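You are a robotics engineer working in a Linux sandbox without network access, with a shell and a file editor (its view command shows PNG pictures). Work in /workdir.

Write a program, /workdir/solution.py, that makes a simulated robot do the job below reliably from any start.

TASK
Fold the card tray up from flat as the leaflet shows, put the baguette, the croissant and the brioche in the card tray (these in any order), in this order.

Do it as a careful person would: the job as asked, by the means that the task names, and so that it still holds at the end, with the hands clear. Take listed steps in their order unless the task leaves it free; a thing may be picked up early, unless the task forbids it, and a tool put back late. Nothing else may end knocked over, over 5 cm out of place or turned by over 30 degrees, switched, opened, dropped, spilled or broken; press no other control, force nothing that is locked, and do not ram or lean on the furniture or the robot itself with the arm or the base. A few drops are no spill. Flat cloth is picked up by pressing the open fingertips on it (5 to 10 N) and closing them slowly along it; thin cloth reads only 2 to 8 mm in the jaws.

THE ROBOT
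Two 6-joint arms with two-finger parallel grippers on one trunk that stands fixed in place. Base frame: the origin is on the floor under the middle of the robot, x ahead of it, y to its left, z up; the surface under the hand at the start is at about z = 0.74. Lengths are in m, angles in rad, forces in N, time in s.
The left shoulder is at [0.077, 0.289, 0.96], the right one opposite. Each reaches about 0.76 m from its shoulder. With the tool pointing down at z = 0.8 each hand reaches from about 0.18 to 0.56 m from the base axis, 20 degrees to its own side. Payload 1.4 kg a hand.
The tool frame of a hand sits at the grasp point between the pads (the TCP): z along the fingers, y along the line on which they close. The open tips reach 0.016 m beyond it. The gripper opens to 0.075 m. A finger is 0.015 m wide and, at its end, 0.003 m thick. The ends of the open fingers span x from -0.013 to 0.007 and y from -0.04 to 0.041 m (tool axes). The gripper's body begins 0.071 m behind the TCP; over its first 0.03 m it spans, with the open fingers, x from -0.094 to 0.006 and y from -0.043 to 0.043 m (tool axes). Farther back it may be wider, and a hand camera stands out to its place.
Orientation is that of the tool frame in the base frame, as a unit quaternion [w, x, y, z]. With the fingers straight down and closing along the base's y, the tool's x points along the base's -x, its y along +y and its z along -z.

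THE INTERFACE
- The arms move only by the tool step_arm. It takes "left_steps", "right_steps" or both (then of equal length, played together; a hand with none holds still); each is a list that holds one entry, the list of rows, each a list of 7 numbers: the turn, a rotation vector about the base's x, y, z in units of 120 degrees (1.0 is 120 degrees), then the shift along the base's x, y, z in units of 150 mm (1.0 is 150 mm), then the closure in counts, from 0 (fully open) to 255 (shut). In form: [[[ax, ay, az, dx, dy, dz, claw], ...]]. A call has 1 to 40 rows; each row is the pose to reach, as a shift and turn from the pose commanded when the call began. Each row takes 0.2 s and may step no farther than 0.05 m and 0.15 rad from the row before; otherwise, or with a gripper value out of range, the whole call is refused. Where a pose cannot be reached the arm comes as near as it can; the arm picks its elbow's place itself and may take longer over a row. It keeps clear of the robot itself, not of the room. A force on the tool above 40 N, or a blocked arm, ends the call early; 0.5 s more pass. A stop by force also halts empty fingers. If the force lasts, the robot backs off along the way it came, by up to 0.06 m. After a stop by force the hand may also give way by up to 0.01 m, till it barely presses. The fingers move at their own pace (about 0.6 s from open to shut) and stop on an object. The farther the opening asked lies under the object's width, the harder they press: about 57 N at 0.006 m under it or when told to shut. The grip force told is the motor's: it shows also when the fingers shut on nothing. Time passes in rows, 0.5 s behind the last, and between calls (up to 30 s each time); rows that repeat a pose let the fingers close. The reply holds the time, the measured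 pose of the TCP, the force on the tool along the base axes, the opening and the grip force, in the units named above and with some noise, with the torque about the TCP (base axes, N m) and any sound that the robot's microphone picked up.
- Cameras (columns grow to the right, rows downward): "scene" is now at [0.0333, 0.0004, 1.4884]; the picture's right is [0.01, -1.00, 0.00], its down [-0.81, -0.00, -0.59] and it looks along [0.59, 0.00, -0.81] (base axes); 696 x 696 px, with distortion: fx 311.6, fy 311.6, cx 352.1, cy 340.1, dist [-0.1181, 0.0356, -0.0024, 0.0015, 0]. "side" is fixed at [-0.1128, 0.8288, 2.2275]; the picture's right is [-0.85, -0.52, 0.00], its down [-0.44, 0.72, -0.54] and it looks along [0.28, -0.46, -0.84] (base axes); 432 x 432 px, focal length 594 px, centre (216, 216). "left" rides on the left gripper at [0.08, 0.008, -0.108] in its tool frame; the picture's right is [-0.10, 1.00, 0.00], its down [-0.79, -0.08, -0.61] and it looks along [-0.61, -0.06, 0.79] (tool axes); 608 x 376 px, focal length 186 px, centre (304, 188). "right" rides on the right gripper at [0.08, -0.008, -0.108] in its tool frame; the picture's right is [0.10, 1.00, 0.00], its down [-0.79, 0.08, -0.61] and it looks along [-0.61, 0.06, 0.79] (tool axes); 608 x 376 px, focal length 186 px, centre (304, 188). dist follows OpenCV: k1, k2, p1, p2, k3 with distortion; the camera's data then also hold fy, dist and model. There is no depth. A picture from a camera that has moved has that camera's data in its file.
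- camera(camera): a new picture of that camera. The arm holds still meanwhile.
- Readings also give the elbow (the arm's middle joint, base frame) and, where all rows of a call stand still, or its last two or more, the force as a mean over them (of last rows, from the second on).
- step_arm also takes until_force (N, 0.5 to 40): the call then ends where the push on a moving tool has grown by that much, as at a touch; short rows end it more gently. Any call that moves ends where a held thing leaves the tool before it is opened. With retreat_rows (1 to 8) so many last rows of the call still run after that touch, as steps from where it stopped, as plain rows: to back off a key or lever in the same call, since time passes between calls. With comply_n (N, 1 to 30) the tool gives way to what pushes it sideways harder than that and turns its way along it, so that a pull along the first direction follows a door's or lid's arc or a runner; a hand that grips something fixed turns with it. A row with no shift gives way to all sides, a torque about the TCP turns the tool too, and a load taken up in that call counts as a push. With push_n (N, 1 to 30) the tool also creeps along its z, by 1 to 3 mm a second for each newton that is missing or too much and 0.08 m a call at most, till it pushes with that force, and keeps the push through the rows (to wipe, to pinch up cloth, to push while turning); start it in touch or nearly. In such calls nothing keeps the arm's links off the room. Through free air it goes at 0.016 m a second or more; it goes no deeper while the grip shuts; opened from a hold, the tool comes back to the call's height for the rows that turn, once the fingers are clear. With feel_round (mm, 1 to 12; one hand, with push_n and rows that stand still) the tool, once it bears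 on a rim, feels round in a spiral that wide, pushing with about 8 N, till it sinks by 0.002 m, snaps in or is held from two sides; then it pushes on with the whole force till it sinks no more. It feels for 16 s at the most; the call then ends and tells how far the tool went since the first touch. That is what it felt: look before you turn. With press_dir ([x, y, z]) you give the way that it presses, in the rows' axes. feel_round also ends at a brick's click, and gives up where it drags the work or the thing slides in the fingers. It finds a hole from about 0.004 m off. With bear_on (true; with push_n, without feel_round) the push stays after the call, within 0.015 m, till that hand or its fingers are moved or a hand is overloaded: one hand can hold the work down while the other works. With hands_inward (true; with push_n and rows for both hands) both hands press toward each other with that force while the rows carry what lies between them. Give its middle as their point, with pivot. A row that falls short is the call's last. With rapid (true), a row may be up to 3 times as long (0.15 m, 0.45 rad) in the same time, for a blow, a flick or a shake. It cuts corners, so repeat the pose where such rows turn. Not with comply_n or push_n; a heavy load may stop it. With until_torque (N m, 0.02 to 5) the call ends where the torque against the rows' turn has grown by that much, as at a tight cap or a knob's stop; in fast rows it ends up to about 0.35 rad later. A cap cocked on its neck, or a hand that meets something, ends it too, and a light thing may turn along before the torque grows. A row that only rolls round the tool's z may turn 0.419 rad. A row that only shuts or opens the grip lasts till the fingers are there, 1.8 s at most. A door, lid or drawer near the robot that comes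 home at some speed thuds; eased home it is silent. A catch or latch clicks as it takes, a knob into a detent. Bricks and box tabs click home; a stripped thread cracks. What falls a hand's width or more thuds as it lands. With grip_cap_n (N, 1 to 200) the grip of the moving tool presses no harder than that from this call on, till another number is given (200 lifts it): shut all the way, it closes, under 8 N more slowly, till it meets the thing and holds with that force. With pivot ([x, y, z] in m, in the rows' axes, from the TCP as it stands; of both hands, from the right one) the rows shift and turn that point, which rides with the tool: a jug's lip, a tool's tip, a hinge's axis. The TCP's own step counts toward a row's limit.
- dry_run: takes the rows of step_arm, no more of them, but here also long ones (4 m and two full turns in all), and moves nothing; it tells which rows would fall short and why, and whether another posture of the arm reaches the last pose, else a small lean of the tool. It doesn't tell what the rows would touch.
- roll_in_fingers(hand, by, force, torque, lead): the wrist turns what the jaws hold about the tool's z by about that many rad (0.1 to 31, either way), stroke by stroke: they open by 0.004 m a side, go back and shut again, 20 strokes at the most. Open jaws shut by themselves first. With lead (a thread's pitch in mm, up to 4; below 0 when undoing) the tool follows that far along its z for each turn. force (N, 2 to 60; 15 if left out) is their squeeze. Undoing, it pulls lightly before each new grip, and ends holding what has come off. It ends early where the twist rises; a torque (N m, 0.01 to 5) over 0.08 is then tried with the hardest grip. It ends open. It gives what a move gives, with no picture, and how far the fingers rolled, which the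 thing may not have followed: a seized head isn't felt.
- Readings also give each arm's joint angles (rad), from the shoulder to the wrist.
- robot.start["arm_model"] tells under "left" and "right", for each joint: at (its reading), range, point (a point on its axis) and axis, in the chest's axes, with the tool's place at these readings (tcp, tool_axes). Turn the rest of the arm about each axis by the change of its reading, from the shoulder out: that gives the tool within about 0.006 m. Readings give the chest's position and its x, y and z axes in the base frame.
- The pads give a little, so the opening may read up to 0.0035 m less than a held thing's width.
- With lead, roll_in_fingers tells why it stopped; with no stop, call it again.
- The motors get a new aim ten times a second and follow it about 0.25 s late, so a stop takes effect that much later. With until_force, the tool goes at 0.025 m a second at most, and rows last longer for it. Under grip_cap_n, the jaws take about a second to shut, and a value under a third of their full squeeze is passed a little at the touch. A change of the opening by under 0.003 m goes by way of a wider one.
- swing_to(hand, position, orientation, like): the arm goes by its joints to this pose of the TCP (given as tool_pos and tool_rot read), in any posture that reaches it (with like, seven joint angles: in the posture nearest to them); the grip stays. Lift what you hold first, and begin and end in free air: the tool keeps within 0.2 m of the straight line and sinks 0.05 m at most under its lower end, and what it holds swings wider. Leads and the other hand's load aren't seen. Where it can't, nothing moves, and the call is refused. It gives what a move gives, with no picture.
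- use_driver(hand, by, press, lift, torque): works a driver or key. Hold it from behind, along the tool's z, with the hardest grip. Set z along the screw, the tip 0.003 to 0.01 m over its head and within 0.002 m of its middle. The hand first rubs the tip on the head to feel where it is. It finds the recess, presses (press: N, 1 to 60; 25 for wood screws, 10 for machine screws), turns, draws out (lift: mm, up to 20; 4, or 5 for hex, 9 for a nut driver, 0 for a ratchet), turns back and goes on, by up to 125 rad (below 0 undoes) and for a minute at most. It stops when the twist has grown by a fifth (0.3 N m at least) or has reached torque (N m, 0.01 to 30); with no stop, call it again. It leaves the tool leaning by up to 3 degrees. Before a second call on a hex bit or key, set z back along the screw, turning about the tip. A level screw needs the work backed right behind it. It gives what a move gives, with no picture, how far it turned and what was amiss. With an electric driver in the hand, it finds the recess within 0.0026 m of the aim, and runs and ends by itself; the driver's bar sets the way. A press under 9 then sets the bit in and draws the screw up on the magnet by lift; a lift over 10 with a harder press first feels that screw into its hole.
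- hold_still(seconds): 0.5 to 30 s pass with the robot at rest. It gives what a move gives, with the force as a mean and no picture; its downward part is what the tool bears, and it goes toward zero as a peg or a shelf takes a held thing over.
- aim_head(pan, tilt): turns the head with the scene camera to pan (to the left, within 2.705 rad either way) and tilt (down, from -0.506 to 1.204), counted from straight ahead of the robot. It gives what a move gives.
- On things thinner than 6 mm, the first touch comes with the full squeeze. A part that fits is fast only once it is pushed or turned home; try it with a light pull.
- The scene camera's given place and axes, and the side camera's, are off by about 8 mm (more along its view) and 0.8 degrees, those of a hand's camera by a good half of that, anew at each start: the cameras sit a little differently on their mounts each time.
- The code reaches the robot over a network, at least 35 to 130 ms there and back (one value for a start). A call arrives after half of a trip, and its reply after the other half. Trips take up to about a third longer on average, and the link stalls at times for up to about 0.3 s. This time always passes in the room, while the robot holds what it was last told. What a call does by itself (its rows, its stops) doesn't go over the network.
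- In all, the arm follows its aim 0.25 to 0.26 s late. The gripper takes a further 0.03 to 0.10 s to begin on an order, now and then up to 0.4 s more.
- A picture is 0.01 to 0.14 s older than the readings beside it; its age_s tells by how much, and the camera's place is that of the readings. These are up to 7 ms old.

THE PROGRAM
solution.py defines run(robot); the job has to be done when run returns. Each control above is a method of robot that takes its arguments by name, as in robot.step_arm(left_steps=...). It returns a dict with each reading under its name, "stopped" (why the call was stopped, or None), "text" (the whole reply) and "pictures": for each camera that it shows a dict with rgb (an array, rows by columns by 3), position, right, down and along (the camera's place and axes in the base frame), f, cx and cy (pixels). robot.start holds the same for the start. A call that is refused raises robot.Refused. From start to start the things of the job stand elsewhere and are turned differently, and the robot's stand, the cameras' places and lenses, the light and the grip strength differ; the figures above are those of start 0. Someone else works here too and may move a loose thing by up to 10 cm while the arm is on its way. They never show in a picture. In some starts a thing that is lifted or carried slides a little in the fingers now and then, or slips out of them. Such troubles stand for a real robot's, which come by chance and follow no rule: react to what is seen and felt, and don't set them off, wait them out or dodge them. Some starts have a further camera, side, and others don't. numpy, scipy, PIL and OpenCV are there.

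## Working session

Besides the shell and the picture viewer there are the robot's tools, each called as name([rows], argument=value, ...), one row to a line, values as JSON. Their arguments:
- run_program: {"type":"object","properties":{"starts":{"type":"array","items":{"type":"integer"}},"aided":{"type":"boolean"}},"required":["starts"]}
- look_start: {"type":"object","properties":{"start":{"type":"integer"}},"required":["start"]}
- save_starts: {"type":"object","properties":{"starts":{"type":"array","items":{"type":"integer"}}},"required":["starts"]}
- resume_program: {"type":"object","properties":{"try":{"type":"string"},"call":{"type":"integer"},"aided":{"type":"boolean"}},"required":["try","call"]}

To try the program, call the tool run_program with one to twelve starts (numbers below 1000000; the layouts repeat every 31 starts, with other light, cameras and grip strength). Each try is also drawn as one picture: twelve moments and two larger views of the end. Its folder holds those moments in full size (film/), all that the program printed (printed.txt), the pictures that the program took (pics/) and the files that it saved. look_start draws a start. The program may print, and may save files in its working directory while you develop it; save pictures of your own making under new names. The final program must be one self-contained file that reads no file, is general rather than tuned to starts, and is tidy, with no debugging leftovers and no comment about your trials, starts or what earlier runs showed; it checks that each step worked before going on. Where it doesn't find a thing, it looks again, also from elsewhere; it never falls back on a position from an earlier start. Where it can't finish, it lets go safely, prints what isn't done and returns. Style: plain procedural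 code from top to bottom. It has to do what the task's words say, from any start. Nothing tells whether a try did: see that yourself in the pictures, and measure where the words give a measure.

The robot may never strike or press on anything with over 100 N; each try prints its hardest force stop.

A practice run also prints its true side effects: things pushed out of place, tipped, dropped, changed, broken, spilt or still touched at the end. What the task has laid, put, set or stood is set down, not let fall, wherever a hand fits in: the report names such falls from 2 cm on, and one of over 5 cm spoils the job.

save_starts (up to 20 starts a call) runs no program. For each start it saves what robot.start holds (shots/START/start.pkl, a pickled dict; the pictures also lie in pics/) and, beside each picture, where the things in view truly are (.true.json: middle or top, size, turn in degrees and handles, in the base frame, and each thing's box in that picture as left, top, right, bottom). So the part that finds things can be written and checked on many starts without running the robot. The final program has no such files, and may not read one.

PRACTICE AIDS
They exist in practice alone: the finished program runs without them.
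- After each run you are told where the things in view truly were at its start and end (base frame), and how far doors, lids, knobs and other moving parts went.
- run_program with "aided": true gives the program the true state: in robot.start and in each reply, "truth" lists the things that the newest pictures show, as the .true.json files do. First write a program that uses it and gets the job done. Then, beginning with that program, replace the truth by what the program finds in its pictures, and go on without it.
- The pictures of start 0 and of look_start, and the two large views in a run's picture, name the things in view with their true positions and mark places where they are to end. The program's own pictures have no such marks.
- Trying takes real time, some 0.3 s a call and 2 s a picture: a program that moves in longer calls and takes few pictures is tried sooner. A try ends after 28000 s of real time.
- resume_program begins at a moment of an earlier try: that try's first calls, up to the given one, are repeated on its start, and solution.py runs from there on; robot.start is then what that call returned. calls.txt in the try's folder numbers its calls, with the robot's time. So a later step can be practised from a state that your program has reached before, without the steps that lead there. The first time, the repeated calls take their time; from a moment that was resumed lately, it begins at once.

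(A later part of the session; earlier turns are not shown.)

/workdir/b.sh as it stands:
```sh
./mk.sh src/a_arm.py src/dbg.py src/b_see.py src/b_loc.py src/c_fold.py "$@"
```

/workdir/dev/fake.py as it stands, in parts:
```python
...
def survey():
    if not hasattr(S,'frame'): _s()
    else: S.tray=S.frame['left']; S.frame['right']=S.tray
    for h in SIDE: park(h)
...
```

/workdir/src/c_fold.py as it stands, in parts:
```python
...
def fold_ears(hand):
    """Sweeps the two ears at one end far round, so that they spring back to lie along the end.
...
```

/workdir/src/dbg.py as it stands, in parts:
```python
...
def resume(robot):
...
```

```bash
cd /workdir; cat src/c_fold.py; cat src/m_w.py; cat mk.sh last.sh; ls dev
```

```text
# ---------------------------------------------------------------- holding and shifting the tray

def brushes(hand, p, R):
    """Whether the gripper's body would touch the table, the bread or a panel that stands up."""
    (origin, T), hull = S.frame[hand], p + HULL @ R.T
    v, u, z = ((hull - origin) @ T).T
    hit = (z < 0.012) | (z < 0.07) & (abs(turned(hull[:, :2] - S.board[0], -S.board[1])) < BOARD[2]).all(1)
    for k in (1, -1):
        if ('wall', k) in S.standing:
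            hit |= (abs(k * v - 0.092) < 0.02) & (abs(u) < 0.2) & (z < 0.048)
        if ('ears', k) in S.standing:
            hit |= (abs(k * u - 0.108) < 0.018) & (abs(v) < 0.1) & (z < 0.055)
    return hit.any()


def holds(hand, places, push):
    """Options for pressing the tray down at one of the places (cost, place)."""
    options = []
    for (cost, place), lean, pitch in product(places, (15, 25, 35, 45, 53), (0, 15, 30)):
        place, R = A([*place, 0.001]), pointing(hand, lean, pitch)
        p, axes, _, force = on_tray(hand, place, R, push=push)
        joints = inverse(hand, p, axes)[0]
        share = min(1, STRAIN / np.linalg.norm(forward(hand, joints + wind_up(hand, joints, force))[0] - p))
        options.append((cost + abs(lean - 30) / 100 + pitch / 60 + 3 * (1 - share), (place, R, share * A(push)),
                        [target(p, axes, push=share * force), on_tray(hand, place + 0.055 * UP, R)]))
    return options


def hold(hand, place, R, push):
    travel(hand, [on_tray(hand, place + [-0.02, SIDE[hand] * 0.04, 0.11], R, 255)])
    go(hand, [on_tray(hand, place + [-0.005, SIDE[hand] * 0.005, 0.06], R)])
    locate(hand)
    go(hand, [on_tray(hand, place + 0.008 * UP, R, 255)])
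    go(hand, [on_tray(hand, place, R, push=-2 * UP)], least=3)
    go(hand, [on_tray(hand, place, R, push=push[2] * UP)])
    go(hand, [target(measured(hand)[0], S.goal[hand][1], None, S.frame[hand][1] @ push)], gain=0)
    log('hold', where(hand), S.last[hand + '_wrist_force'])


def lift_off(hands):
    """Takes the push off the tips where they stand, then raises them."""
    for hand in hands:
        S.goal[hand] = measured(hand)[0], S.goal[hand][1]
    play({h: [target(*S.goal[h], push=-3 * UP), target(S.goal[h][0] + 0.012 * UP, S.goal[h][1])] for h in hands}, least=3)
    play({h: [target(S.goal[h][0] + 0.05 * UP, S.goal[h][1])] for h in hands})


def aside(hand):
    (p, R), origin, side = S.goal[hand], S.frame[hand][0], SIDE[hand]
    y = side * max(side * origin[1] + 0.22, 0.06)
    if side * (p[1] - y) < -0.01:
        travel(hand, [target([*p[:2], max(p[2], 0.87)], R), target([min(origin[0], 0.36), y, 0.88], R)])
    elif p[2] < 0.86:
        travel(hand, [target([*p[:2], 0.88], R)])


def drag(way, turn):
    """Slides the tray over the table under the fingertips."""
    def options(hand, places):
        (origin, T), found = S.frame[hand], []
        for (cost, place), lean, pitch in product(places, (15, 30, 45), (10, 25, 40)):
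            place, R = A([*place, 0.001]), pointing(hand, lean, pitch)
            tips = origin + T @ place + 0.08 * UP, origin + T @ place, origin + way + rz(turn) @ T @ place + 0.06 * UP
            found.append((cost + (lean + pitch) / 60, (place, T.T @ R), [target(tip - R @ TIP, R) for tip in tips]))
        return found

    def places(side):
        across = (0.14, 0.18) if S.angle['outer', side] < 3 else (0.06,)
        return [(-v * 5 + u, (v, side * u)) for u in across for v in (0, -0.05)]

    try:
        grips = dict(zip(('right', 'left'), plan('left', options('right', places(-1)), options('left', places(1)))))
    except Trouble:
        alone = [option for option in options('left', [(0, (0, 0))]) if shapes('left', option[2]) is not None]
        if not alone:
            raise
        grips, turn = {'left': min(alone, key=lambda option: option[0])[1]}, 0
        aside('right')
    for hand, (place, R) in grips.items():
        aside(hand)
    for hand, (place, R) in grips.items():
        travel(hand, [on_tray(hand, place + 0.11 * UP, R, 255), on_tray(hand, place + 0.08 * UP, R)])
        locate(hand)
    play({hand: [on_tray(hand, place + 0.008 * UP, R, 255)] for hand, (place, R) in grips.items()})
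    play({hand: [on_tray(hand, place, R, push=-6 * UP)] for hand, (place, R) in grips.items()}, ramp=1)
    paths, tips = {hand: [] for hand in grips}, {hand: tip_on_tray(hand) for hand in grips}
    for hand in grips:
        origin, T = S.frame[hand]
        for t in np.linspace(0, 1, 4 + int(np.linalg.norm(way) / 0.008 + abs(turn) / 3)):
            S.frame[hand] = origin + t * way, rz(t * turn) @ T
            move = way + (rz(turn * (t + 0.5)) - rz(turn * (t - 0.5))) @ T @ tips[hand]
            pull = S.frame[hand][1].T @ move * 4.5 / max(np.linalg.norm(move), 0.004)
            paths[hand].append(on_tray(hand, tips[hand], T.T @ rz(-t * turn) @ T @ grips[hand][1], push=pull - 6 * UP))
    play(paths, ramp=1.5)
    lift_off(grips)
    survey()


def room_to_board(middle, yaw):
    """The gap between the bread board and the tray, were that to lie so."""
    board = np.float32(S.board[0] + turned(BOARD, S.board[1]))
    tray = cv2.convexHull(np.float32(middle + turned(np.vstack([footprint({}), [0, -0.225]]), yaw)))[:, 0]
    return min(-cv2.pointPolygonTest(one, corner.tolist(), True) for one, other in ((board, tray), (tray, board)) for corner in other)


def shift(x, slack, room):
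    """Lays the tray square at this distance, as near to the middle as leaves room to the board."""
    for _ in range(4):
        middle, yaw = S.tray[0][:2], yaw_of(S.tray[1])
        passing = min(0.008, room_to_board(middle, yaw))
        goal = next((goal for y in np.arange(0.11 + 1.5 * max(0.36 - x, 0), 0.5, 0.005) for goal in [A([x, y])] if room_to_board(goal, 0) > room
                     and all(room_to_board(middle + t * (goal - middle), (1 - t) * yaw) >= passing for t in (0.25, 0.5, 0.75))),
                    A([x, middle[1]]))
        log('shift', goal, goal - middle, -yaw); ang()
        if abs(x - middle[0]) < slack and -0.008 < middle[1] - goal[1] < 0.02 and abs(yaw) < 3:
            return
        drag(np.r_[goal - middle, 0], -yaw)


def first_look():
    """Sets the head camera right by what the left hand sees from close by."""
    travel('left', [on_tray('left', A([0, 0, z]), S.tray[1].T @ pointing('left', 15, 10), 0) for z in (0.13, 0.07)])
    locate('left')
    S.bias = (S.frame['left'][0] - S.tray[0]) * [1, 1, 0]
    S.frame['right'] = S.tray = S.tray[0] + S.bias, S.tray[1]
    S.edge, S.board = S.edge + S.bias[0], (S.board[0] + S.bias[:2], S.board[1])
    log('bias', S.bias, S.edge)


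# ---------------------------------------------------------------- folding

def stroke(hand, axis, side, crease, sideways, R):
    """Helpers that place the back of the inner finger by its way out from a crease and its height."""
    out = np.eye(3)[axis] * side
    base = out * crease + np.eye(3)[1 - axis] * sideways
    inward = -np.sign(out @ R[:, 1])

    def point(width):
        return TIP + [0, inward * (width / 2 + 0.0025), 0]

    def aim(d, z, push_out=0, push_up=0, width=0, axes=R):
        return on_tray(hand, base + d * out + z * UP, axes, claw_for(width), push_out * out + push_up * UP, point(width))

    def tip():
        place = tip_on_tray(hand, point(max(opening(hand), 0))) - base
        return A([place @ out, place[2]])

    def correct(d, z):
        origin, T = S.frame[hand]
        S.frame[hand] = origin + T @ (d * out + z * UP), T

    def st(tag): F=felt(hand); log('  ',tag,np.round(tip()*1000,1),A([F@out,F[2]]).round(1),round(opening(hand)*1000,1),angs())  #D
    S.st=st  #D
    return aim, tip, correct


def feel_table(hand, aim, tip, correct, d, floor=-0.001):
    go(hand, [aim(d, floor + 0.007), aim(d, floor, 0, -4)], least=3, ramp=0.8)
    S.st('down')  #D
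    correct(0, np.clip(tip()[1] - floor, -0.007, 0.007))


def meet_edge(hand, aim, tip, d, z, press):
    """Brings the tip sideways against a panel's edge; whether it met the edge there."""
    go(hand, [aim(d + 0.014, z + 0.006)], least=3)
    go(hand, [aim(d + 0.01, z + 0.002, 0, -press / 2), aim(d + 0.005, z, -press / 2, -press),
              aim(d, z, -2.5 - press / 2, -press)], ramp=0.6, least=2)
    S.st('meet')  #D
    go(hand, [aim(d, z, -6 - press / 2, -press)], ramp=1.2)
    S.st('push')  #D
    return abs(tip()[0] - d) < 0.009


SPREAD, EAR_LENGTH = 0.066, 0.0849

# The fingertip's way as it lifts an ear: out from the crease, height, and the push outward and upward.
POP = (0.084, 0.01, -11.5, 1), (0.083, 0.018, -10, 1), (0.08, 0.028, -7.5, 0.5), (0.073, 0.04, -4.5, 0), (0.062, 0.052, -1, 0)


def at_wall(a, u, lean):
    """Targets for the left hand rolled inward about a long wall's crease; out and up place the inner pad's end."""
    def pose(roll, out, up, width, claw=None, press=0):
        Q = ry(-a * roll)
        return on_tray('left', A([a * WALL, u, 0.001]) + Q @ [a * (out + width / 2), 0, up],
                       Q @ pointing('left', lean, 0, 90), claw, -press * UP)
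    def st(tag):  #D
        w=opening('left'); Rm=axes_on_tray('left'); s=np.sign(a*Rm[0,1]); pts=[tip_on_tray('left',TIP+[0,k*s*w/2,0]) for k in (-1,1)]  #D
        log('  ',tag,*['%.0f,%.1f'%((a*p[0]-WALL)*1000,p[2]*1000) for p in pts],'w',round(w*1000,1),'roll',round(np.degrees(np.arctan2(a*Rm[0,2],-Rm[2,2]))),A(S.last['left_wrist_force']).round(),S.last['left_gripper_force'],S.last['right_wrist_force'][2],angs())  #D
    S.st=st  #D
    return pose


def buckle(hand, aim, tip, correct, length, on_table, steps):
    """Pushes a flat panel's end toward its crease and lifts it through the steps, so that it stays off the table."""
    low, press = (-0.001, 4) if on_table else (-0.005, 0)
    travel(hand, [aim(length + 0.014, 0.06)])
    if on_table:
        feel_table(hand, aim, tip, correct, length + 0.014)
    meet_edge(hand, aim, tip, length, low, press)
    go(hand, [aim(length, low, -12, -press), aim(length, low, -12, 0), aim(length, 0.004, -12, 1)], ramp=1.5, least=2)
    S.st('lift')  #D
    go(hand, [aim(*step) for step in steps], least=2)
    S.st('rise')  #D
    go(hand, [aim(length + 0.005, 0.055), aim(length + 0.005, 0.08)])
    S.st('free')  #D


def raise_wall(pose, farthest):
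    """Pinches the raised ear by its edges and rolls the wall up by it; whether it ends flat between the pads."""
    travel('left', [pose(0, -0.012, 0.08, SPREAD, claw_for(SPREAD))])
    raised = False
    for _ in range(7):
        go('left', [pose(0, -0.012, 0.02, SPREAD, claw_for(SPREAD)), pose(0, -0.012, 0.003, SPREAD)], least=2)
        go('left', [pose(0, 0.003, 0.003, 0.03, 255)], least=6, grip_cap_n=50)
        S.st('shut')  #D
        width = opening('left')
        if width < 0.012:
            break
        go('left', [pose(roll, 0.003, 0.003, width, press=2) for roll in np.linspace(10, farthest, 4)])
        S.st('rolled')  #D
        if opening('left') < 0.012 and raised:
            break
        raised |= opening('left') > 0.012
        go('left', [pose(farthest, -0.008, 0.012, 0.055, claw_for(0.055))], least=3)
    if not raised:
        go('left', [pose(0, 0, 0.08, 0)])
    return raised


def crease_wall(pose, farthest):
    """Grips a wall by its faces and holds it far over, so that it springs back to upright."""
    go('left', [target(*S.goal['left'], claw_for(0.024))], least=2)
    go('left', [pose(0, -0.008, 0.01, 0.024)])
    S.st('round')  #D
    go('left', [pose(0, -0.001, 0.01, 0.002, 255)], least=6, grip_cap_n=50)
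    S.st('grip')  #D
    go('left', [pose(roll, -0.001, 0.01, 0.002, press=2) for roll in np.linspace(10, farthest, 6)])
    keep(S.robot.hold_still(seconds=6))
    S.st('held')  #D
    go('left', [pose(roll, -0.001, 0.01, 0.002) for roll in np.linspace(farthest - 10, -3, 5)])
    go('left', [pose(-3, -0.015, 0.012, 0.03, claw_for(0.03))], least=3)
    go('left', [pose(0, -0.015, 0.075, 0.03)])
    S.st('up')  #D


def fold_wall(a):
    S.standing.add(('wall', a))
    pokes, pinches, grips = [], [], []
    for lean, pitch in product((0, 10), (0, 10, 20)):
        aim = stroke('left', 1, 1, EAR, a * 0.106, pointing('left', lean, pitch))[0]
        pokes.append(((lean + pitch) / 30, (lean, pitch), [aim(0.1, 0.08), aim(0.1, 0), aim(0.085, 0, -12, -4), aim(0.06, 0.05)]))
    for lean, roll in product((0, 15), (50, 44, 38)):
        pose = at_wall(a, 0.155, lean)
        pinches.append((lean / 30 + (50 - roll) / 12, (lean, roll), [pose(0, -0.012, 0.08, SPREAD), pose(0, 0, 0, SPREAD), pose(roll, 0, 0, 0.04)]))
    for u, lean, roll in product((0.155, 0.08, 0.04), (0, 15, 22, 28), range(46, 61, 2)):
        pose = at_wall(a, u, lean)
        grips.append((lean / 200 - u + (60 - roll) / 5, (u, lean, roll), [pose(0, 0, 0.07, 0), pose(roll, 0, 0.01, 0, press=2)]))
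    places = [(u * 5 + abs(v - 0.02) * 5, (v, u)) for u in (-0.03, -0.06, -0.09) for v in (-0.02, 0.02, 0.05)
              if S.tray[0][0] + v > S.edge + 0.04]
    held, poke, pinch, grip = plan('left', holds('right', places, (0, 3, -18)), pokes, pinches, grips)
    log(poke, pinch, grip)  #D
    aside('left')
    hold('right', *held)
    for attempt in range(5):
        aim, tip, correct = stroke('left', 1, 1, EAR, a * 0.106, pointing('left', *poke))
        travel('left', [on_tray('left', A([a * 0.05, 0.18, 0.09]), pointing('left', *poke), 255)])
        locate('left')
        buckle('left', aim, tip, correct, EAR_LENGTH, S.tray[0][0] + a * 0.1 > S.edge, POP)
        if raise_wall(at_wall(a, 0.155, pinch[0]), pinch[1]):
            break
    else:
        raise Trouble('a long wall does not come up')
    crease_wall(at_wall(a, *grip[:2]), grip[2])
    S.angle['wall', a] = 85
    aside('left')
    lift_off(['right'])


def fold_ears(hand):
    """Sweeps the two ears at one end far round, so that they spring back to lie along the end.

    The first push is low and far out, or the wall would tip in and jam the ear on the flap.
    """
    b = SIDE[hand]

    def sweep(a, angle, poses, z=None, push=0):
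        (c, s), done = polar(angle), np.interp(angle, [35, 125], [0, 1])
        radius, z = 0.07 - 0.012 * done, z or np.interp(angle, [-5, 40], [0.008, 0.018])
        return on_tray(hand, A([a * (WALL + 0.003 - radius * s), b * (EAR + radius * c), z]),
                       pointing(hand, *(poses[0] + done * (poses[1] - poses[0]))), 255, push * A([-a * c, -b * s, 0]))

    def options(a):
        last = list(product((0, 15, 30), (0, 10, 20), (0, 45)))
        if a > 0:
            pairs = [((lean + 20 - pitch) / 60 + yaw / 100, A([(lean, pitch, yaw)] * 2)) for lean, pitch, yaw in last]
        else:
            pairs = [((lean + pitch) / 60 + yaw / 100 + (15 - first) / 15, A([(lean, first, 90), (lean, pitch, yaw)]))
                     for lean, pitch, yaw in last for first in (15, 8, 0)]
        return [(cost, poses, [sweep(a, angle, poses, z) for angle, z in ((-42, 0.08), (-42, 0), (35, 0), (80, 0), (145, 0))]) for cost, poses in pairs]

    sides = [a for a in (1, -1) if S.angle['ear', a, b] < 70]
    grip, *chosen = plan(hand, holds(OTHER[hand], [(abs(u - 0.03) * 8, (0, -b * u)) for u in (0, 0.03, 0.06)], (0, 0, -9)), *map(options, sides))
    log(chosen)
    aside(hand)
    hold(OTHER[hand], *grip)
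    for a, poses in zip(sides, chosen):
        travel(hand, [on_tray(hand, A([a * 0.04, b * 0.17, 0.09]), pointing(hand, *poses[1]), 255)])
        locate(hand)
        go(hand, [sweep(a, -42, poses, 0.08), sweep(a, -42, poses)])
        log('   ear', where(hand), angs())
        go(hand, [sweep(a, angle, poses, push=0.5) for angle in range(-30, 31, 15)])
        log('   ear', where(hand), angs())
        go(hand, [sweep(a, angle, poses, push=0.5) for angle in range(45, 146, 10)])
        log('   ear', where(hand), angs())
        go(hand, [sweep(a, angle, poses[[1, 1]]) for angle in (130, 110, 85, 65)] + [sweep(a, 65, poses[[1, 1]], 0.08)])
        S.angle['ear', a, b] = 85
    S.standing.add(('ears', b))
    aside(hand)
    lift_off([OTHER[hand]])
    locate(OTHER[hand]); ang()


def kink_flap(hand, aim, tip, correct):
    """Pushes the flap's edge toward its creases till the inner wall buckles up, and lets it go again."""
    feel_table(hand, aim, tip, correct, FLAP + 0.012)
    for attempt in range(6):
        meet_edge(hand, aim, tip, FLAP, -0.001, 3 + attempt % 3)
        go(hand, [aim(*step) for step in ((FLAP, -0.001, -9, -2), (FLAP, 0.001, -9, 0), (0.091, 0.005, -9, 1), (0.089, 0.012, -9.5, 2),
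                                          (0.086, 0.02, -9, 1), (0.081, 0.028, -8, 0), (0.072, 0.036, -6, -1), (0.064, 0.04, -4, -1))], ramp=4)
        S.st('rise')
        held = tip()[0] > 0.052
        go(hand, [aim(tip()[0], 0.055), aim(FLAP + 0.018, 0.055), aim(FLAP + 0.018, 0.008)])
        S.st('free')
        if held:
            return
    raise Trouble('an end does not come up')


# The inner fingertip's way over an end: out from the crease, height and opening in mm, and the tool's lean.
ROLL = [(89, 2, 0, 15), (83, 10, 0, 15), (76, 22, 0, 15), (66, 36, 0, 15), (50, 49, 0, 15), (32, 59, 8, 15),
        (11, 62, 20, 15), (-7, 58, 32, 15), (-20, 51, 44, 15), (-26, 42, 55, 15), (-29, 31, 55, 15),
        (-28, 23, 55, 15), (-30, 17, 46, 12), (-30, 14, 38, 8), (-28, 13, 31, 4), (-24, 13, 25, 0)]


def roll_flap(hand, aim, tip, pitch, path):
    """Rolls the flap over the ears, pushing the harder the farther the tip stays behind; whether it got down."""
    push = A([-2.0, 0])
    for d, z, width, lean in A(path) * [0.001, 0.001, 0.001, 1]:
        go(hand, [aim(d, z, *push, width, pointing(hand, lean, pitch))], least=2)
        S.st((round(d * 1000), round(z * 1000)))  #D
        if tip()[1] > z + 0.02:
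            return False
        push = np.clip(push + ([d, z] - tip()) * [100, 200], -4.5, 4.5)
    return True


def pinch_end(hand, aim, tip):
    """Squeezes the inner wall against the outer one and strokes it down into the slots."""
    for z in (0.013, 0.006, 0.003):
        if opening(hand) < 0.024:
            go(hand, [aim(-0.023, z, 0, -2, 0.025)], least=4)
        p, R, _, _ = aim(-0.0095, z, 0, 0, 0.009)
        go(hand, [target(p, R, 255)], least=5)
        S.st('shut')  #D
        if opening(hand) < 0.008:
            break
    p = measured(hand)[0]
    go(hand, [target(p, R, 255, -3 * UP)], least=3, grip_cap_n=10)
    S.st('eased')  #D
    go(hand, [target(p - 0.005 * UP, R, 255, -22 * UP)], least=4)
    S.st('pressed')  #D
    p = measured(hand)[0]
    go(hand, [target(p, R, 255, -3 * UP)], least=3)
    go(hand, [target(p, R, claw_for(0.025))], least=3, grip_cap_n=200)
    S.st('open')  #D


def fold_end(hand):
    b = SIDE[hand]
    work = []
    for pitch in (0, 10, 20, 30):
        aim = stroke(hand, 1, b, END, 0.005, pointing(hand, 0, pitch))[0]
        work.append((pitch / 40, pitch, [aim(0.11, 0.05), aim(0, 0.06, -3, 0, 0.03, pointing(hand, 15, pitch)),
                     aim(-0.033, 0.04, 0, -5, 0.055, pointing(hand, 15, pitch)), aim(-0.009, 0.01, 0, 0, 0.005)]))
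    grip, pitch = plan(hand, holds(OTHER[hand], [(abs(u - 0.02) * 8, (0, -b * u)) for u in (0, 0.02, 0.04, 0.06)], (0, b * 4, -18)), work)
    aim, tip, correct = stroke(hand, 1, b, END, 0.005, pointing(hand, 0, pitch))
    aside(hand)
    hold(OTHER[hand], *grip)
    travel(hand, [aim(0.1, 0.11), aim(0.1, 0.05)])
    locate(hand)
    S.clicks = 0
    if S.angle['outer', b] < 20:
        kink_flap(hand, aim, tip, correct)
    go(hand, [aim(FLAP + 0.01, 0.003, axes=pointing(hand, 15, pitch))])
    if roll_flap(hand, aim, tip, pitch, ROLL):
        pinch_end(hand, aim, tip)
    else: dump('flap',hand,picture(hand))  #D
    go(hand, [target(S.goal[hand][0] + 0.075 * UP, S.goal[hand][1])])
    S.st('up')  #D
    dump('flap',hand,picture(hand))  #D
    aside(hand)
    lift_off([OTHER[hand]])
    if S.clicks < 2:
        aside(OTHER[hand])
        R = pointing(hand, 0, 0, 90)
        ridge = A([0, b * 0.1085, 0.045])
        travel(hand, [on_tray(hand, ridge + 0.05 * UP, R, 60)])
        go(hand, [on_tray(hand, ridge + 0.005 * UP, R)], least=3)
        go(hand, [on_tray(hand, ridge, R, push=-14 * UP)], ramp=2)
        log('ridge', where(hand), angs())  #D
        lift_off([hand])
    log('CLICKS', S.clicks); ang()  #D
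    S.angle.update({(name, b): 90 for name in ('outer', 'top', 'inner')})


def begin(robot):
    S.robot, S.standing, S.bias, S.head_turned = robot, set(), np.zeros(3), False
    S.aim, S.goal, S.push, S.wound, S.claw, S.eye = {}, {}, {}, {}, {}, {}
    S.clicks = 0
    S.offset = {hand: np.zeros(3) for hand in SIDE}
    S.tilt = {hand: np.eye(3) for hand in SIDE}
    S.angle = {crease[0]: 0 for _, creases in PANELS.values() for crease in creases}
    keep(robot.start)
    for hand in SIDE:
        settle(hand, *measured(hand))
        S.claw[hand] = claw_for(opening(hand))


def run(robot):
    try: main(robot)
    except Trouble as e: print('TROUBLE',e); log('TROUBLE',e)
    finally: flush()
def main(robot):
    resume(robot); a=-1; hand='left'
    survey()
    hold('right', A([0.02,-0.09,0.001]), pointing('right',30,0), A([0,3,-18.]))
    for lean,pitch,pad,v in ((0,0,0,0.106),(8,0,0,0.106),(15,0,1,0.106),(25,0,1,0.106),(0,0,0,0.11)):
        log('VARIANT',lean,pitch,pad,v)
        R=pointing(hand,lean,pitch)
        aim0,tip0,correct=stroke(hand,1,1,EAR,a*v,R)
        w=0.03*pad; off=(w+0.0025)*pad
        def aim(d,z,*p): return aim0(d-off*np.cos(np.radians(lean)),z+off*np.sin(np.radians(lean)),*p,width=w)
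        def tip(): return tip0()+off*A([np.cos(np.radians(lean)),-np.sin(np.radians(lean))])
        def st(tag): F=felt(hand); log('  ',tag,np.round(tip()*1000,1),A([F[1],F[2]]).round(1),'v',where(hand)[0],'lean',round(np.degrees(np.arctan2(-axes_on_tray(hand)[1,2],-axes_on_tray(hand)[2,2]))),now('left front ear'))
        travel(hand,[on_tray(hand,A([a*0.05,0.18,0.09]),R,255)]); locate(hand)
        travel(hand,[aim(0.1,0.06)])
        go(hand,[aim(0.1,0.006),aim(0.1,-0.001,0,-4)],least=3,ramp=0.8); st('down')
        correct(0,np.clip(tip()[1]+0.001,-0.007,0.007))
        go(hand,[aim(0.099,0.005)],least=3)
        go(hand,[aim(0.095,0.001,0,-1.5),aim(0.09,-0.001,-1.5,-3),aim(0.085,-0.001,-4,-3)],ramp=0.6,least=2); st('meet')
        go(hand,[aim(0.085,-0.001,-7.5,-3)],ramp=1.2); st('push'); dump('pop',hand,picture(hand))
        for step in ((0.085,-0.001,-7.5,-1),(0.085,0.0,-7.5,0.5),(0.085,0.002,-7.5,1),(0.085,0.005,-7,1),(0.084,0.01,-6,1)):
            go(hand,[aim(*step)],least=2); st(step[1:])
        go(hand,[aim(0.075,0.03,-2,0),aim(0.09,0.05),aim(0.09,0.08)]); st('free')
        if now('left front ear')>3:
            go(hand,[aim(0.06,0.07),aim(0.065,0.0,0,-3),aim(0.06,0.07)]); st('flattened')
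#!/bin/sh
cd /workdir; cat "$@" > solution.py; python3 -m py_compile solution.py
#!/bin/sh
ls -d /workdir/runs/* | tail -${1:-1}
akin.py
balls.npy
c_fold_060.py
cal1.py
cal2.py
col.py
col2.py
e1.py
e10.py
e11.py
e12.py
e13.py
e14.py
e15.py
e16.py
e17.py
e18.py
e2.py
e3.py
e4.py
e5.py
e6.py
e7.py
e8.py
e9.py
fake.py
feas.py
feas2.py
fitc.py
fitk.py
fitk2.py
fits.pkl
kin.py
l2.py
lay.pkl
lay.py
lib0.py
lib1.py
m1.py
m2.py
m3.py
m4.py
m5.py
map.py
map2.py
mont.py
ov.py
pin.py
probe.pkl
show.py
sur.py
t1.py
t2.py
t3.py
t4.py
v1.py
v2.py
v3.py
v4.py
v5.py
v6.py
vis0.py
vis1.py
vis2.py
```

```bash
cd /workdir; ls runs | tail -5; ls runs/066_start20 runs/066_start20/pics | head -60; tail -5 runs/066_start20/calls.txt; cat > src/m_w.py <<'EOF'
def main(robot):
    resume(robot)
    survey()
    fold_ears('left'); survey(); fold_ears('right'); survey()
EOF
./b.sh src/m_w.py
```

```text
064_start20
064_start24
065_start20
066_start1
066_start20
runs/066_start20:
calls.txt
dump.pkl
film
film.png
log.txt
pics
printed.txt
solution.py

runs/066_start20/pics:
000_left.json
000_left.png
000_right.json
000_right.png
000_scene.json
000_scene.png
000_side.json
000_side.png
003_scene.json
003_scene.png
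007_left.json
007_left.png
009_left.json
009_left.png
011_left.json
011_left.png
016_right.json
016_right.png
019_right.json
019_right.png
021_right.json
021_right.png
023_left.json
023_left.png
034_scene.json
034_scene.png
038_right.json
038_right.png
045_left.json
045_left.png
095_scene.json
095_scene.png
097_right.json
097_right.png
100_left.json
100_left.png
109_scene.json
109_scene.png
111_right.json
111_right.png
113_left.json
113_left.png
123_scene.json
123_scene.png
126_right.json
126_right.png
133_left.json
133_left.png
171_scene.json
136 265.7 s step_arm
137 266.9 s step_arm
138 271.1 s step_arm
139 274.9 s step_arm
140 275.0 s camera
```

resume_program(try="066_start20", call=140, aided=true)

```text
start 20: the program ran to its end; ended at 373 s after 57 calls; force stops 0; side effects: card tray is still touched; picture: runs/067_start20/film.png
truly, at the start (base frame, m): card tray middle [0.389, 0.123, 0.741], turned -83.0 degrees; baguette middle [0.581, -0.311, 0.77], turned 173.0 degrees; card tray inside top [0.393, 0.123, 0.742], turned -83.0 degrees; croissant middle [0.407, -0.291, 0.771], turned 173.0 degrees; brioche middle [0.499, -0.271, 0.78], turned 173.0 degrees; card tray front wall middle [0.279, 0.109, 0.741], turned to 0.0 degrees (shut 90.0, open 0.0); card tray right front ear middle [0.3, -0.038, 0.741], turned to 0.0 degrees (shut 90.0, open 0.0); wooden bread board middle [0.494, -0.301, 0.746], turned 173.0 degrees; card tray right outer wall middle [0.406, -0.009, 0.741], turned to 0.0 degrees (shut 90.0, open 0.0); card tray right wall top middle [0.409, -0.033, 0.741], turned to 0.0 degrees (shut 90.0, open 0.0); card tray right inner wall middle [0.412, -0.057, 0.741], turned to 0.0 degrees (shut 90.0, open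 0.0); card tray left front ear middle [0.262, 0.256, 0.741], turned to 0.0 degrees (shut 90.0, open 0.0); card tray left outer wall middle [0.372, 0.255, 0.741], turned to 0.0 degrees (shut 90.0, open 0.0); card tray left wall top middle [0.369, 0.279, 0.741], turned to 0.0 degrees (shut 90.0, open 0.0); card tray back wall middle [0.499, 0.137, 0.741], turned to 0.0 degrees (shut 90.0, open 0.0); card tray right back ear middle [0.516, -0.01, 0.741], turned to 0.0 degrees (shut 90.0, open 0.0)
truly, at the end (base frame, m): card tray middle [0.394, 0.109, 0.741], turned -93.0 degrees; baguette middle [0.581, -0.311, 0.77], turned 173.0 degrees; card tray inside top [0.398, 0.109, 0.742], turned -93.0 degrees; croissant middle [0.407, -0.291, 0.771], turned 173.0 degrees; brioche middle [0.499, -0.271, 0.78], turned 173.0 degrees; card tray right front ear middle [0.296, -0.035, 0.761], turned to -0.8 degrees (shut 90.0, open 0.0); card tray left front ear middle [0.347, 0.225, 0.766], turned to 83.1 degrees (shut 90.0, open 0.0); card tray front wall middle [0.303, 0.113, 0.763], turned to 82.9 degrees (shut 90.0, open 0.0); card tray left outer wall middle [0.4, 0.242, 0.741], turned to 0.0 degrees (shut 90.0, open 0.0); card tray left back ear middle [0.452, 0.223, 0.766], turned to 78.8 degrees (shut 90.0, open 0.0); card tray back wall middle [0.485, 0.105, 0.763], turned to 82.8 degrees (shut 90.0, open 0.0); card tray left wall top middle [0.401, 0.266, 0.741], turned to 0.3 degrees (shut 90.0, open 0.0); card tray left inner wall middle [0.402, 0.29, 0.741], turned to 0.3 degrees (shut 90.0, open 0.0); card tray right inner wall middle [0.386, -0.072, 0.741], turned to -0.2 degrees (shut 90.0, open 0.0); card tray right wall top middle [0.387, -0.048, 0.741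], turned to 0.1 degrees (shut 90.0, open 0.0); card tray right outer wall middle [0.388, -0.024, 0.741], turned to 0.0 degrees (shut 90.0, open 0.0)
truly, parts that move: card tray front wall turns from 90 (shut) to 0 (open) degrees: 0 at the start, 0 to 142.1 on the way, 82.9 at the end; card tray right front ear turns from 90 (shut) to 0 (open) degrees: 0 at the start, -9.9 to 0.1 on the way, -0.8 at the end; card tray right outer wall turns from 90 (shut) to 0 (open) degrees: 0 at the start, -0.1 to 1.1 on the way, 0 at the end; card tray right wall top turns from 90 (shut) to 0 (open) degrees: 0 at the start, 0 to 0.4 on the way, 0.1 at the end; card tray right inner wall turns from 90 (shut) to 0 (open) degrees: 0 at the start, -0.2 to 0 on the way, -0.2 at the end; card tray left front ear turns from 90 (shut) to 0 (open) degrees: 0 at the start, -0.9 to 163.2 on the way, 83.1 at the end; card tray left outer wall turns from 90 (shut) to 0 (open) degrees: 0 at the start, -6 to 0.6 on the way, 0 at the end; card tray left wall top turns from 90 (shut) to 0 (open) degrees: 0 at the start, -0.3 to 2.6 on the way, 0.3 at the end
TROUBLE a pose is out of reach
```

```bash
cd /workdir; cat runs/067_start20/log.txt | cut -c1-200
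```

```text
    #3 resumed tray [0.389, 0.113, 0.741] -90.0 tilt 0 F=83 LFe=8
   fit 263 300 0.007 [-0.1 -0.1 -0.6] [32.6  0.5 -1.4] [ 9. 19. -7.]
walls 101 0
survey [0.3749 0.1216 0.741 ] 0.6 edge 0.201 board (array([ 0.49  , -0.2875]), -8)
    #5  tray [0.389, 0.113, 0.741] -90.0 tilt 0 F=83 LFe=8
plan -0.08 [ 0.    -0.03   0.001] [35.  0.  0.] [array([ 0, 20,  0]), array([ 0, 15, 90])]
[array([[ 0, 20,  0],
       [ 0, 20,  0]]), array([[ 0, 15, 90],
       [ 0,  0,  0]])]
calib right [ 0.0063 -0.0012 -0.0091]
   fit 230 341 0.039 [ 1.5  5.  -3.9] [-10.5   6.2  -7.6] [9. 3. 1.]
  locate right [0.3854 0.1156 0.7486] [-1.5 -5.   3.9]
hold [ -2.4 -35.6  -7.7] [1.8, 0.9, 10.7]
calib left [ 0.0006  0.0005 -0.0036]
   fit 137 163 0.002 [ 0.4  2.4 -2.8] [-16.8   8.3  -1.1] [-3.  0.  0.]
  locate left [0.3917 0.1135 0.7421] [-0.4 -2.4  2.8]
   ear [134.  161.6   6.6] F=83 B=86 RBe=-9 LFe=8
   ear [ 51.  170.3  12. ] LBe=42
   ear [61.3 60.6 20.4] B=79 LBe=156
   fit 285 405 0.002 [-1.4  1.4 -0. ] [ 2.3 -0.3  1.2] [-0.  1.  0.]
  locate left [0.3894 0.1138 0.7409] [ 1.  -3.7  2.8]
   ear [-150.6  168.2    5.2] LBe=79
   ear [-54.7 166.2  16.3] F=90 LFe=48
   ear [-61.4  62.2  15.3] F=82 LFe=163
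   fit 134 192 0.039 [0.2 0.1 2.3] [-6.9  4.3 -1.9] [-0.  2.  5.]
  locate right [0.3924 0.1113 0.7505] [-1.6 -5.1  1.6]
    #38  tray [0.394, 0.109, 0.741] -92.0 tilt 0 F=83 B=79 RFe=-1 RBe=-8 LFe=83 LBe=79
   fit 271 374 0.014 [-0.1 -0.2  1.3] [-7.8  1.  -1.1] [7. 1. 3.]
walls 84 0
survey [0.3928 0.1186 0.741 ] -2.3 edge 0.201 board (array([ 0.49  , -0.2875]), -8)
    #41  tray [0.394, 0.109, 0.741] -92.0 tilt 0 F=83 B=79 RFe=-1 RBe=-8 LFe=83 LBe=79
plan -0.55 [0.    0.03  0.001] [-25.   0.   0.] [array([ 0, 20,  0]), array([30, 15, 90])]
[array([[ 0, 20,  0],
       [ 0, 20,  0]]), array([[30, 15, 90],
       [30,  0,  0]])]
   fit 177 236 0.019 [1.2 0.9 0. ] [ 6.1 10.8 -2.6] [-1.  6.  0.]
  locate left [0.3862 0.1081 0.7436] [-0.2 -4.6  2.8]
hold [-2.8 33.2 -1.4] [2.5, -0.1, 8.7]
   fit 111 142 0.012 [ 1.9 -0.4 -1.5] [-4.   9.9 -0.6] [19.  0.  0.]
  locate right [0.3964 0.1086 0.7416] [-3.5 -4.6  3. ]
   ear [ 134.3 -162.2    7.5] F=83 LFe=83
   ear [  51.6 -169.6   10.3] B=88 RBe=45
   ear [ 62.9 -59.8  23.2] B=83 RBe=160
   fit 188 237 0.017 [-1.2  0.4 -0.6] [ 7.7  1.9 -4.5] [-3. -0.  2. -3.]
  locate right [0.3887 0.107  0.7462] [-2.4 -5.   3.6]
  NOTE right hand out of reach, approached as far as the arm can: row 26 (row 26: the arm would meet the robot's body; short by 0.02 m and 0.0 rad)
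TROUBLE a pose is out of reach
```

View /workdir/runs/067_start20/film.png

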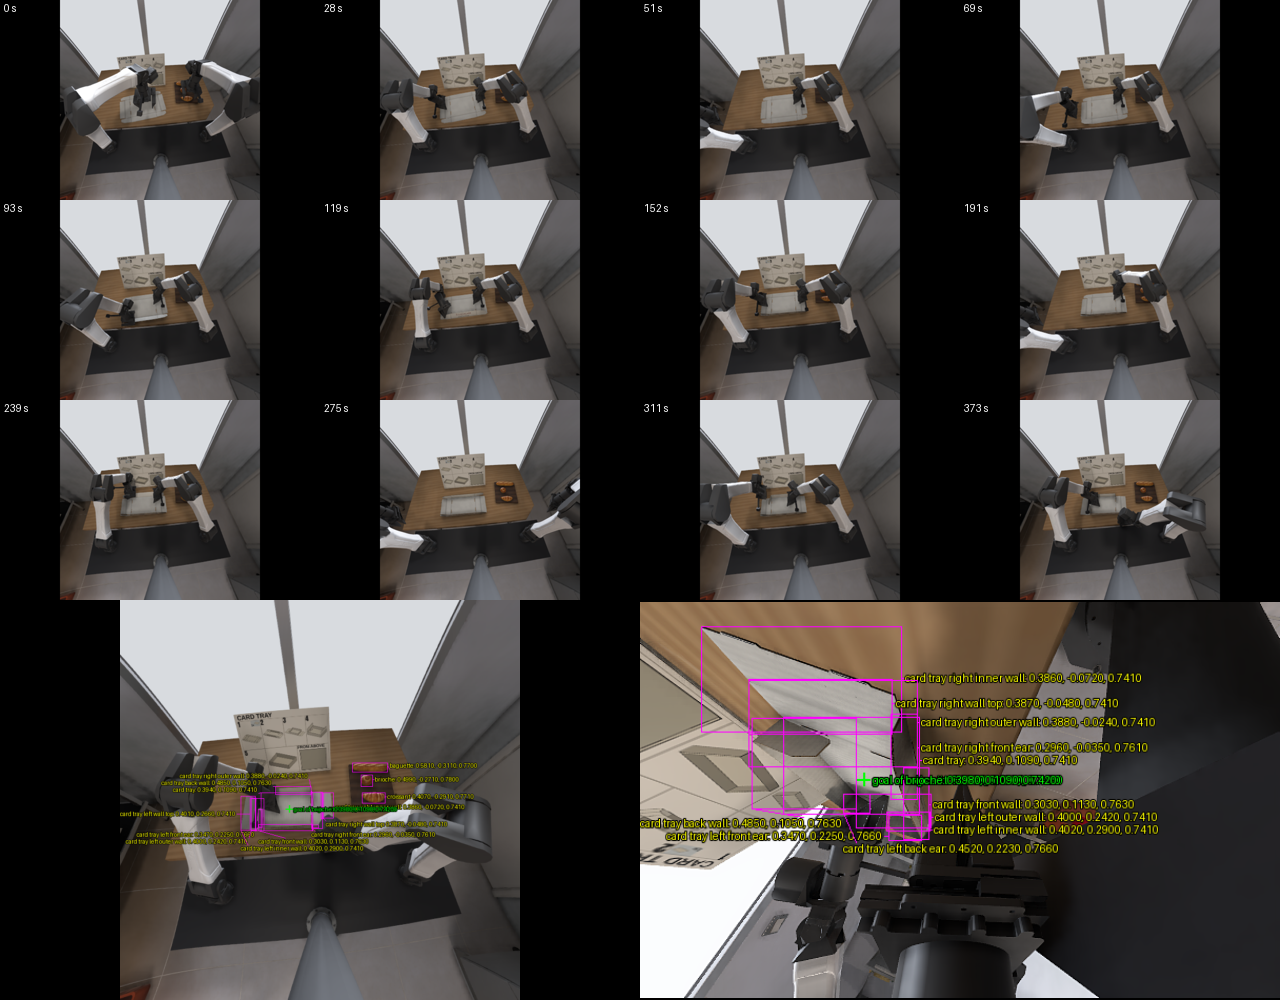

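```bash
cd /workdir; cat src/m_r.py; ls runs/058*; head -c 2500 runs/058*/printed.txt; head -c 1500 runs/058*/log.txt; grep -rh "robot's body" runs/*/log.txt | cut -c1-170 | sort | uniq | head -20
```

```text
import re
def main(robot):
    begin(robot)
    swing('right', A([0.2, -0.5, 0.92]), rz(-30) @ DOWN)
    for lean,pitch,yaw in ((20,0,90),(0,0,90),(30,0,90),(20,-10,90),(20,10,90),(0,0,-90),(-15,0,-90)):
      line=''
      for y in (0.11,0.15,0.19,0.23,0.27,0.33,0.39):
        R=pointing('left',lean,pitch,yaw)
        try: swing('left',A([0.29,y,0.86]),R)
        except Exception as e: line+=' ----/----'; continue
        p0,R0=S.aim['left']; res=[]
        for z in (0.732,0.80):
            rows=[[0,0,0,*((A([x,y,z])-R@TIP-p0)/.15).tolist(),255] for x in (0.28,0.14)]
            t=robot.dry_run(left_steps=[rows])['text']; m=re.search(r'row (\d): ([^;]*); short by ([\d.]+)',t)
            res.append('ok  ' if not m else '%s%3.0f'%('b' if 'body' in m[2] else 'r',1000*((0.14 if m[1]=='2' else 0.28)+float(m[3]))))
        line+=' '+'/'.join(res)
      log(lean,pitch,yaw,line)
calls.txt
dump.pkl
film
film.png
log.txt
pics
printed.txt
solution.py
20 0 0.732 0.16  X2.89/0.163 X2.99/0.191 X3.05/0.222 X3.06/0.229 X3.00/0.236 X2.91/0.261
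20 0 0.732 0.175  X2.85/0.175 X2.94/0.201 X3.00/0.228 X3.00/0.231 X2.95/0.242 X2.87/0.266
20 0 0.732 0.19  X2.80/0.187 X2.89/0.212 X2.94/0.227 X2.94/0.234 X2.90/0.248 X2.82/0.270
20 0 0.81 0.16  X2.74/0.163 X2.81/0.191 X2.85/0.222 X2.85/0.248 X2.82/0.195 X2.75/0.179
20 0 0.81 0.175  X2.70/0.175 X2.78/0.201 X2.81/0.231 X2.82/0.240 X2.78/0.201 X2.72/0.190
20 0 0.81 0.19  X2.67/0.187 X2.73/0.212 X2.77/0.240 X2.77/0.234 X2.74/0.207 X2.68/0.201
10 0 0.732 0.16  X2.74/0.149 X2.87/0.174 X2.97/0.203 X3.04/0.231 X3.05/0.229 X3.01/0.235
10 0 0.732 0.175  X2.71/0.161 X2.83/0.185 X2.92/0.213 X2.98/0.228 X2.99/0.232 X2.96/0.242
10 0 0.732 0.19  X2.67/0.175 X2.78/0.196 X2.87/0.218 X2.93/0.228 X2.94/0.236 X2.90/0.248
10 0 0.81 0.16  X2.61/0.149 X2.71/0.174 X2.79/0.203 X2.84/0.235 X2.85/0.238 X2.82/0.187
10 0 0.81 0.175  X2.58/0.161 X2.68/0.185 X2.76/0.213 X2.80/0.244 X2.81/0.232 X2.78/0.195
10 0 0.81 0.19  X2.55/0.175 X2.64/0.196 X2.72/0.223 X2.76/0.253 X2.77/0.228 X2.74/0.202
20 -8 0.732 0.16  X2.79/0.178 X2.87/0.204 X2.92/0.226 X2.92/0.236 X2.88/0.254 X2.80/0.279
20 -8 0.732 0.175  X2.74/0.186 X2.82/0.214 X2.86/0.227 X2.86/0.240 X2.82/0.259 X2.75/0.282
20 -8 0.732 0.19  X2.69/0.196 X2.76/0.216 X2.80/0.229 X2.80/0.244 X2.77/0.263 X2.70/0.286
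20 -8 0.81 0.16  X2.66/0.178 X2.72/0.204 X2.76/0.234 X2.76/0.232 X2.73/0.208 X2.67/0.206
20 -8 0.81 0.175  X2.61/0.186 X2.68/0.215 X2.71/0.243 X2.72/0.229 X2.69/0.  NOTE left hand out of reach, approached as far as the arm can: row 1 (row 1: the arm would meet the robot's body; short by 0.012 m and 0.017 rad)
  NOTE left hand out of reach, approached as far as the arm can: row 5 (row 5: the arm would meet the robot's body; short by 0.006 m and 0.017 rad)
  NOTE right hand out of reach, approached as far as the arm can: row 26 (row 26: the arm would meet the robot's body; short by 0.02 m and 0.0 rad)
["left hand would fall short: row 1 (row 1: the arm would meet the robot's body; short by 0.055 m and 0.087 rad; no clear posture reaches the last pose from here; it does
```

```bash
cd /workdir; cat runs/058*/log.txt | cut -c1-260 | head -20; sed -n '/^def main/,$p' runs/058*/solution.py | head -30; cat dev/fake.py | head -60; cat dev/map.py
```

```text
20 0 0.732 0.16  X2.89/0.163 X2.99/0.191 X3.05/0.222 X3.06/0.229 X3.00/0.236 X2.91/0.261
20 0 0.732 0.175  X2.85/0.175 X2.94/0.201 X3.00/0.228 X3.00/0.231 X2.95/0.242 X2.87/0.266
20 0 0.732 0.19  X2.80/0.187 X2.89/0.212 X2.94/0.227 X2.94/0.234 X2.90/0.248 X2.82/0.270
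20 0 0.81 0.16  X2.74/0.163 X2.81/0.191 X2.85/0.222 X2.85/0.248 X2.82/0.195 X2.75/0.179
20 0 0.81 0.175  X2.70/0.175 X2.78/0.201 X2.81/0.231 X2.82/0.240 X2.78/0.201 X2.72/0.190
20 0 0.81 0.19  X2.67/0.187 X2.73/0.212 X2.77/0.240 X2.77/0.234 X2.74/0.207 X2.68/0.201
10 0 0.732 0.16  X2.74/0.149 X2.87/0.174 X2.97/0.203 X3.04/0.231 X3.05/0.229 X3.01/0.235
10 0 0.732 0.175  X2.71/0.161 X2.83/0.185 X2.92/0.213 X2.98/0.228 X2.99/0.232 X2.96/0.242
10 0 0.732 0.19  X2.67/0.175 X2.78/0.196 X2.87/0.218 X2.93/0.228 X2.94/0.236 X2.90/0.248
10 0 0.81 0.16  X2.61/0.149 X2.71/0.174 X2.79/0.203 X2.84/0.235 X2.85/0.238 X2.82/0.187
10 0 0.81 0.175  X2.58/0.161 X2.68/0.185 X2.76/0.213 X2.80/0.244 X2.81/0.232 X2.78/0.195
10 0 0.81 0.19  X2.55/0.175 X2.64/0.196 X2.72/0.223 X2.76/0.253 X2.77/0.228 X2.74/0.202
20 -8 0.732 0.16  X2.79/0.178 X2.87/0.204 X2.92/0.226 X2.92/0.236 X2.88/0.254 X2.80/0.279
20 -8 0.732 0.175  X2.74/0.186 X2.82/0.214 X2.86/0.227 X2.86/0.240 X2.82/0.259 X2.75/0.282
20 -8 0.732 0.19  X2.69/0.196 X2.76/0.216 X2.80/0.229 X2.80/0.244 X2.77/0.263 X2.70/0.286
20 -8 0.81 0.16  X2.66/0.178 X2.72/0.204 X2.76/0.234 X2.76/0.232 X2.73/0.208 X2.67/0.206
20 -8 0.81 0.175  X2.61/0.186 X2.68/0.215 X2.71/0.243 X2.72/0.229 X2.69/0.214 X2.63/0.215
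20 -8 0.81 0.19  X2.57/0.196 X2.63/0.227 X2.66/0.239 X2.67/0.227 X2.64/0.219 X2.58/0.224
["left hand would fall short: row 1 (row 1: the arm would meet the robot's body; short by 0.055 m and 0.087 rad; no clear posture reaches the last pose from here; it does with the tool turned by [-0.017", "left hand would fall short: row 1 (row 1: the arm woul
def main(robot):
    begin(robot)
    swing('right', A([0.2, -0.5, 0.92]), rz(-30) @ DOWN)
    swing('left',A([0.27,0.25,0.86]),pointing('left',10,0,90))
    p0,R0=S.aim['left']; out=[]
    for lean,pitch in ((20,0),(10,0),(20,-8)):
      for z in (0.732,0.81):
        for x in (0.16,0.175,0.19):
            line=''
            for y in (0.15,0.19,0.23,0.27,0.31,0.35):
                R=pointing('left',lean,pitch,90); p=A([x,y,z])-R@TIP
                r=robot.dry_run(left_steps=[[[*(vector_of(R@R0.T)/np.radians(120)).tolist(),*((p-p0)/.15).tolist(),255]]])
                t=r['text']; bad='short' in t and 'no row' not in t; 
                q=inverse('left',p,R)[0]; tr=(np.hypot(*balls('left',q)[:, :2].T) - BALLS[:, 4]).min()
                line+=' %s%.2f/%.3f'%('X' if "body" in t else 'x' if 'by 0.' in t else ' ',q[2],tr); out.append(t)
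            log(lean,pitch,z,x,line)
    log(list(set(o[:200] for o in out))[:4])
# dry run of the motion code against a perfect arm: catches slips of the pen and planning failures
import sys,pickle; exec(open('/workdir/solution.py').read())
class Fake:
    Refused=Exception
    def __init__(s,k): s.start=pickle.load(open(f'/workdir/shots/{k}/start.pkl','rb')); s.n=0; s.t=0
    def reply(s):
        r=dict(stopped=None,text=''); s.n+=1
        for h in SIDE:
            p,R=S.goal[h]; x,y,z,w=Rotation.from_matrix(R).as_quat(); r.update({h+'_tool_pos':p,h+'_tool_rot':[w,x,y,z],h+'_opening':0.075*(1-S.claw[h]/255),h+'_wrist_force':[0,0,0]})
        return r
    def step_arm(s,**k): s.t+=0.5+0.2*len([v for n,v in k.items() if 'steps' in n][0][0]); return s.reply()
    def swing_to(s,**k): return s.reply()
    def hold_still(s,**k): return s.reply()
    def aim_head(s,**k): return s.reply()
    def camera(s,camera): return dict(pictures={camera:dict(s.start['pictures'][camera])})
def locate(h,u=()): pass
def roll_flap(*a): return True
def tip_up_wall(*a): pass
def calibrate(h): S.eye[h]=0
def flush(): pass
def dump(*a): pass
_s=survey
def survey():
    if not hasattr(S,'frame'): _s()
    else: S.tray=S.frame['left']; S.frame['right']=S.tray
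    for h in SIDE: park(h)
if __name__=='__main__':
    def log(*a):
        if a[0] in('plan','shift'): L.append(a)
    for k in list(map(int,sys.argv[1:])) or range(31):
        L=[]; S.__dict__.clear(); f=Fake(k); print(k,end=' '); run(f); print('edge %.2f'%S.edge,np.round(S.tray[0][:2],2),[float(a[1]) for a in L if a[0]=='plan'],f.n,round(f.t))
# where the stages can be planned
import sys,time; exec(open('/workdir/solution.py').read())
from multiprocessing import Pool
class Done(Exception): pass
def log(*a):
    if a[0]=='plan': raise Done(a[1])
def stage(k,x,y,yaw):
    S.tilt={h:np.eye(3) for h in SIDE}; S.tray=(A([x,y,.741]),rz(yaw)); S.frame={h:S.tray for h in SIDE}; S.board=(A([2,2.]),0); S.edge=.2
    S.angle = {crease[0]: 0 for _, creases in PANELS.values() for crease in creases}
    S.standing=set([('wall',-1)]*(k>0)+[('wall',1)]*(k>1)+[('ears',1)]*(k>2)+[('ears',-1)]*(k>3))
    try: [lambda:fold_wall(-1),lambda:fold_wall(1),lambda:fold_ears('left'),lambda:fold_ears('right'),lambda:fold_end('right'),lambda:fold_end('left')][k]()
    except Done as e: return '%3.1f'%min(9.9,-e.args[0])
    except Trouble: return ' - '
def row(a): return '  '.join(' '.join(stage(k,a[0],y,a[1]) for k in KS) +' |' for y in YS)
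KS=list(map(int,sys.argv[1])); YS=eval(sys.argv[2]); XS=eval(sys.argv[3]); YAWS=eval(sys.argv[4])
J=[(x,yaw) for yaw in YAWS for x in XS]
print('y',YS)
for j,r in zip(J,Pool(2).imap(row,J)): print('%.2f %3d'%j,r)
```

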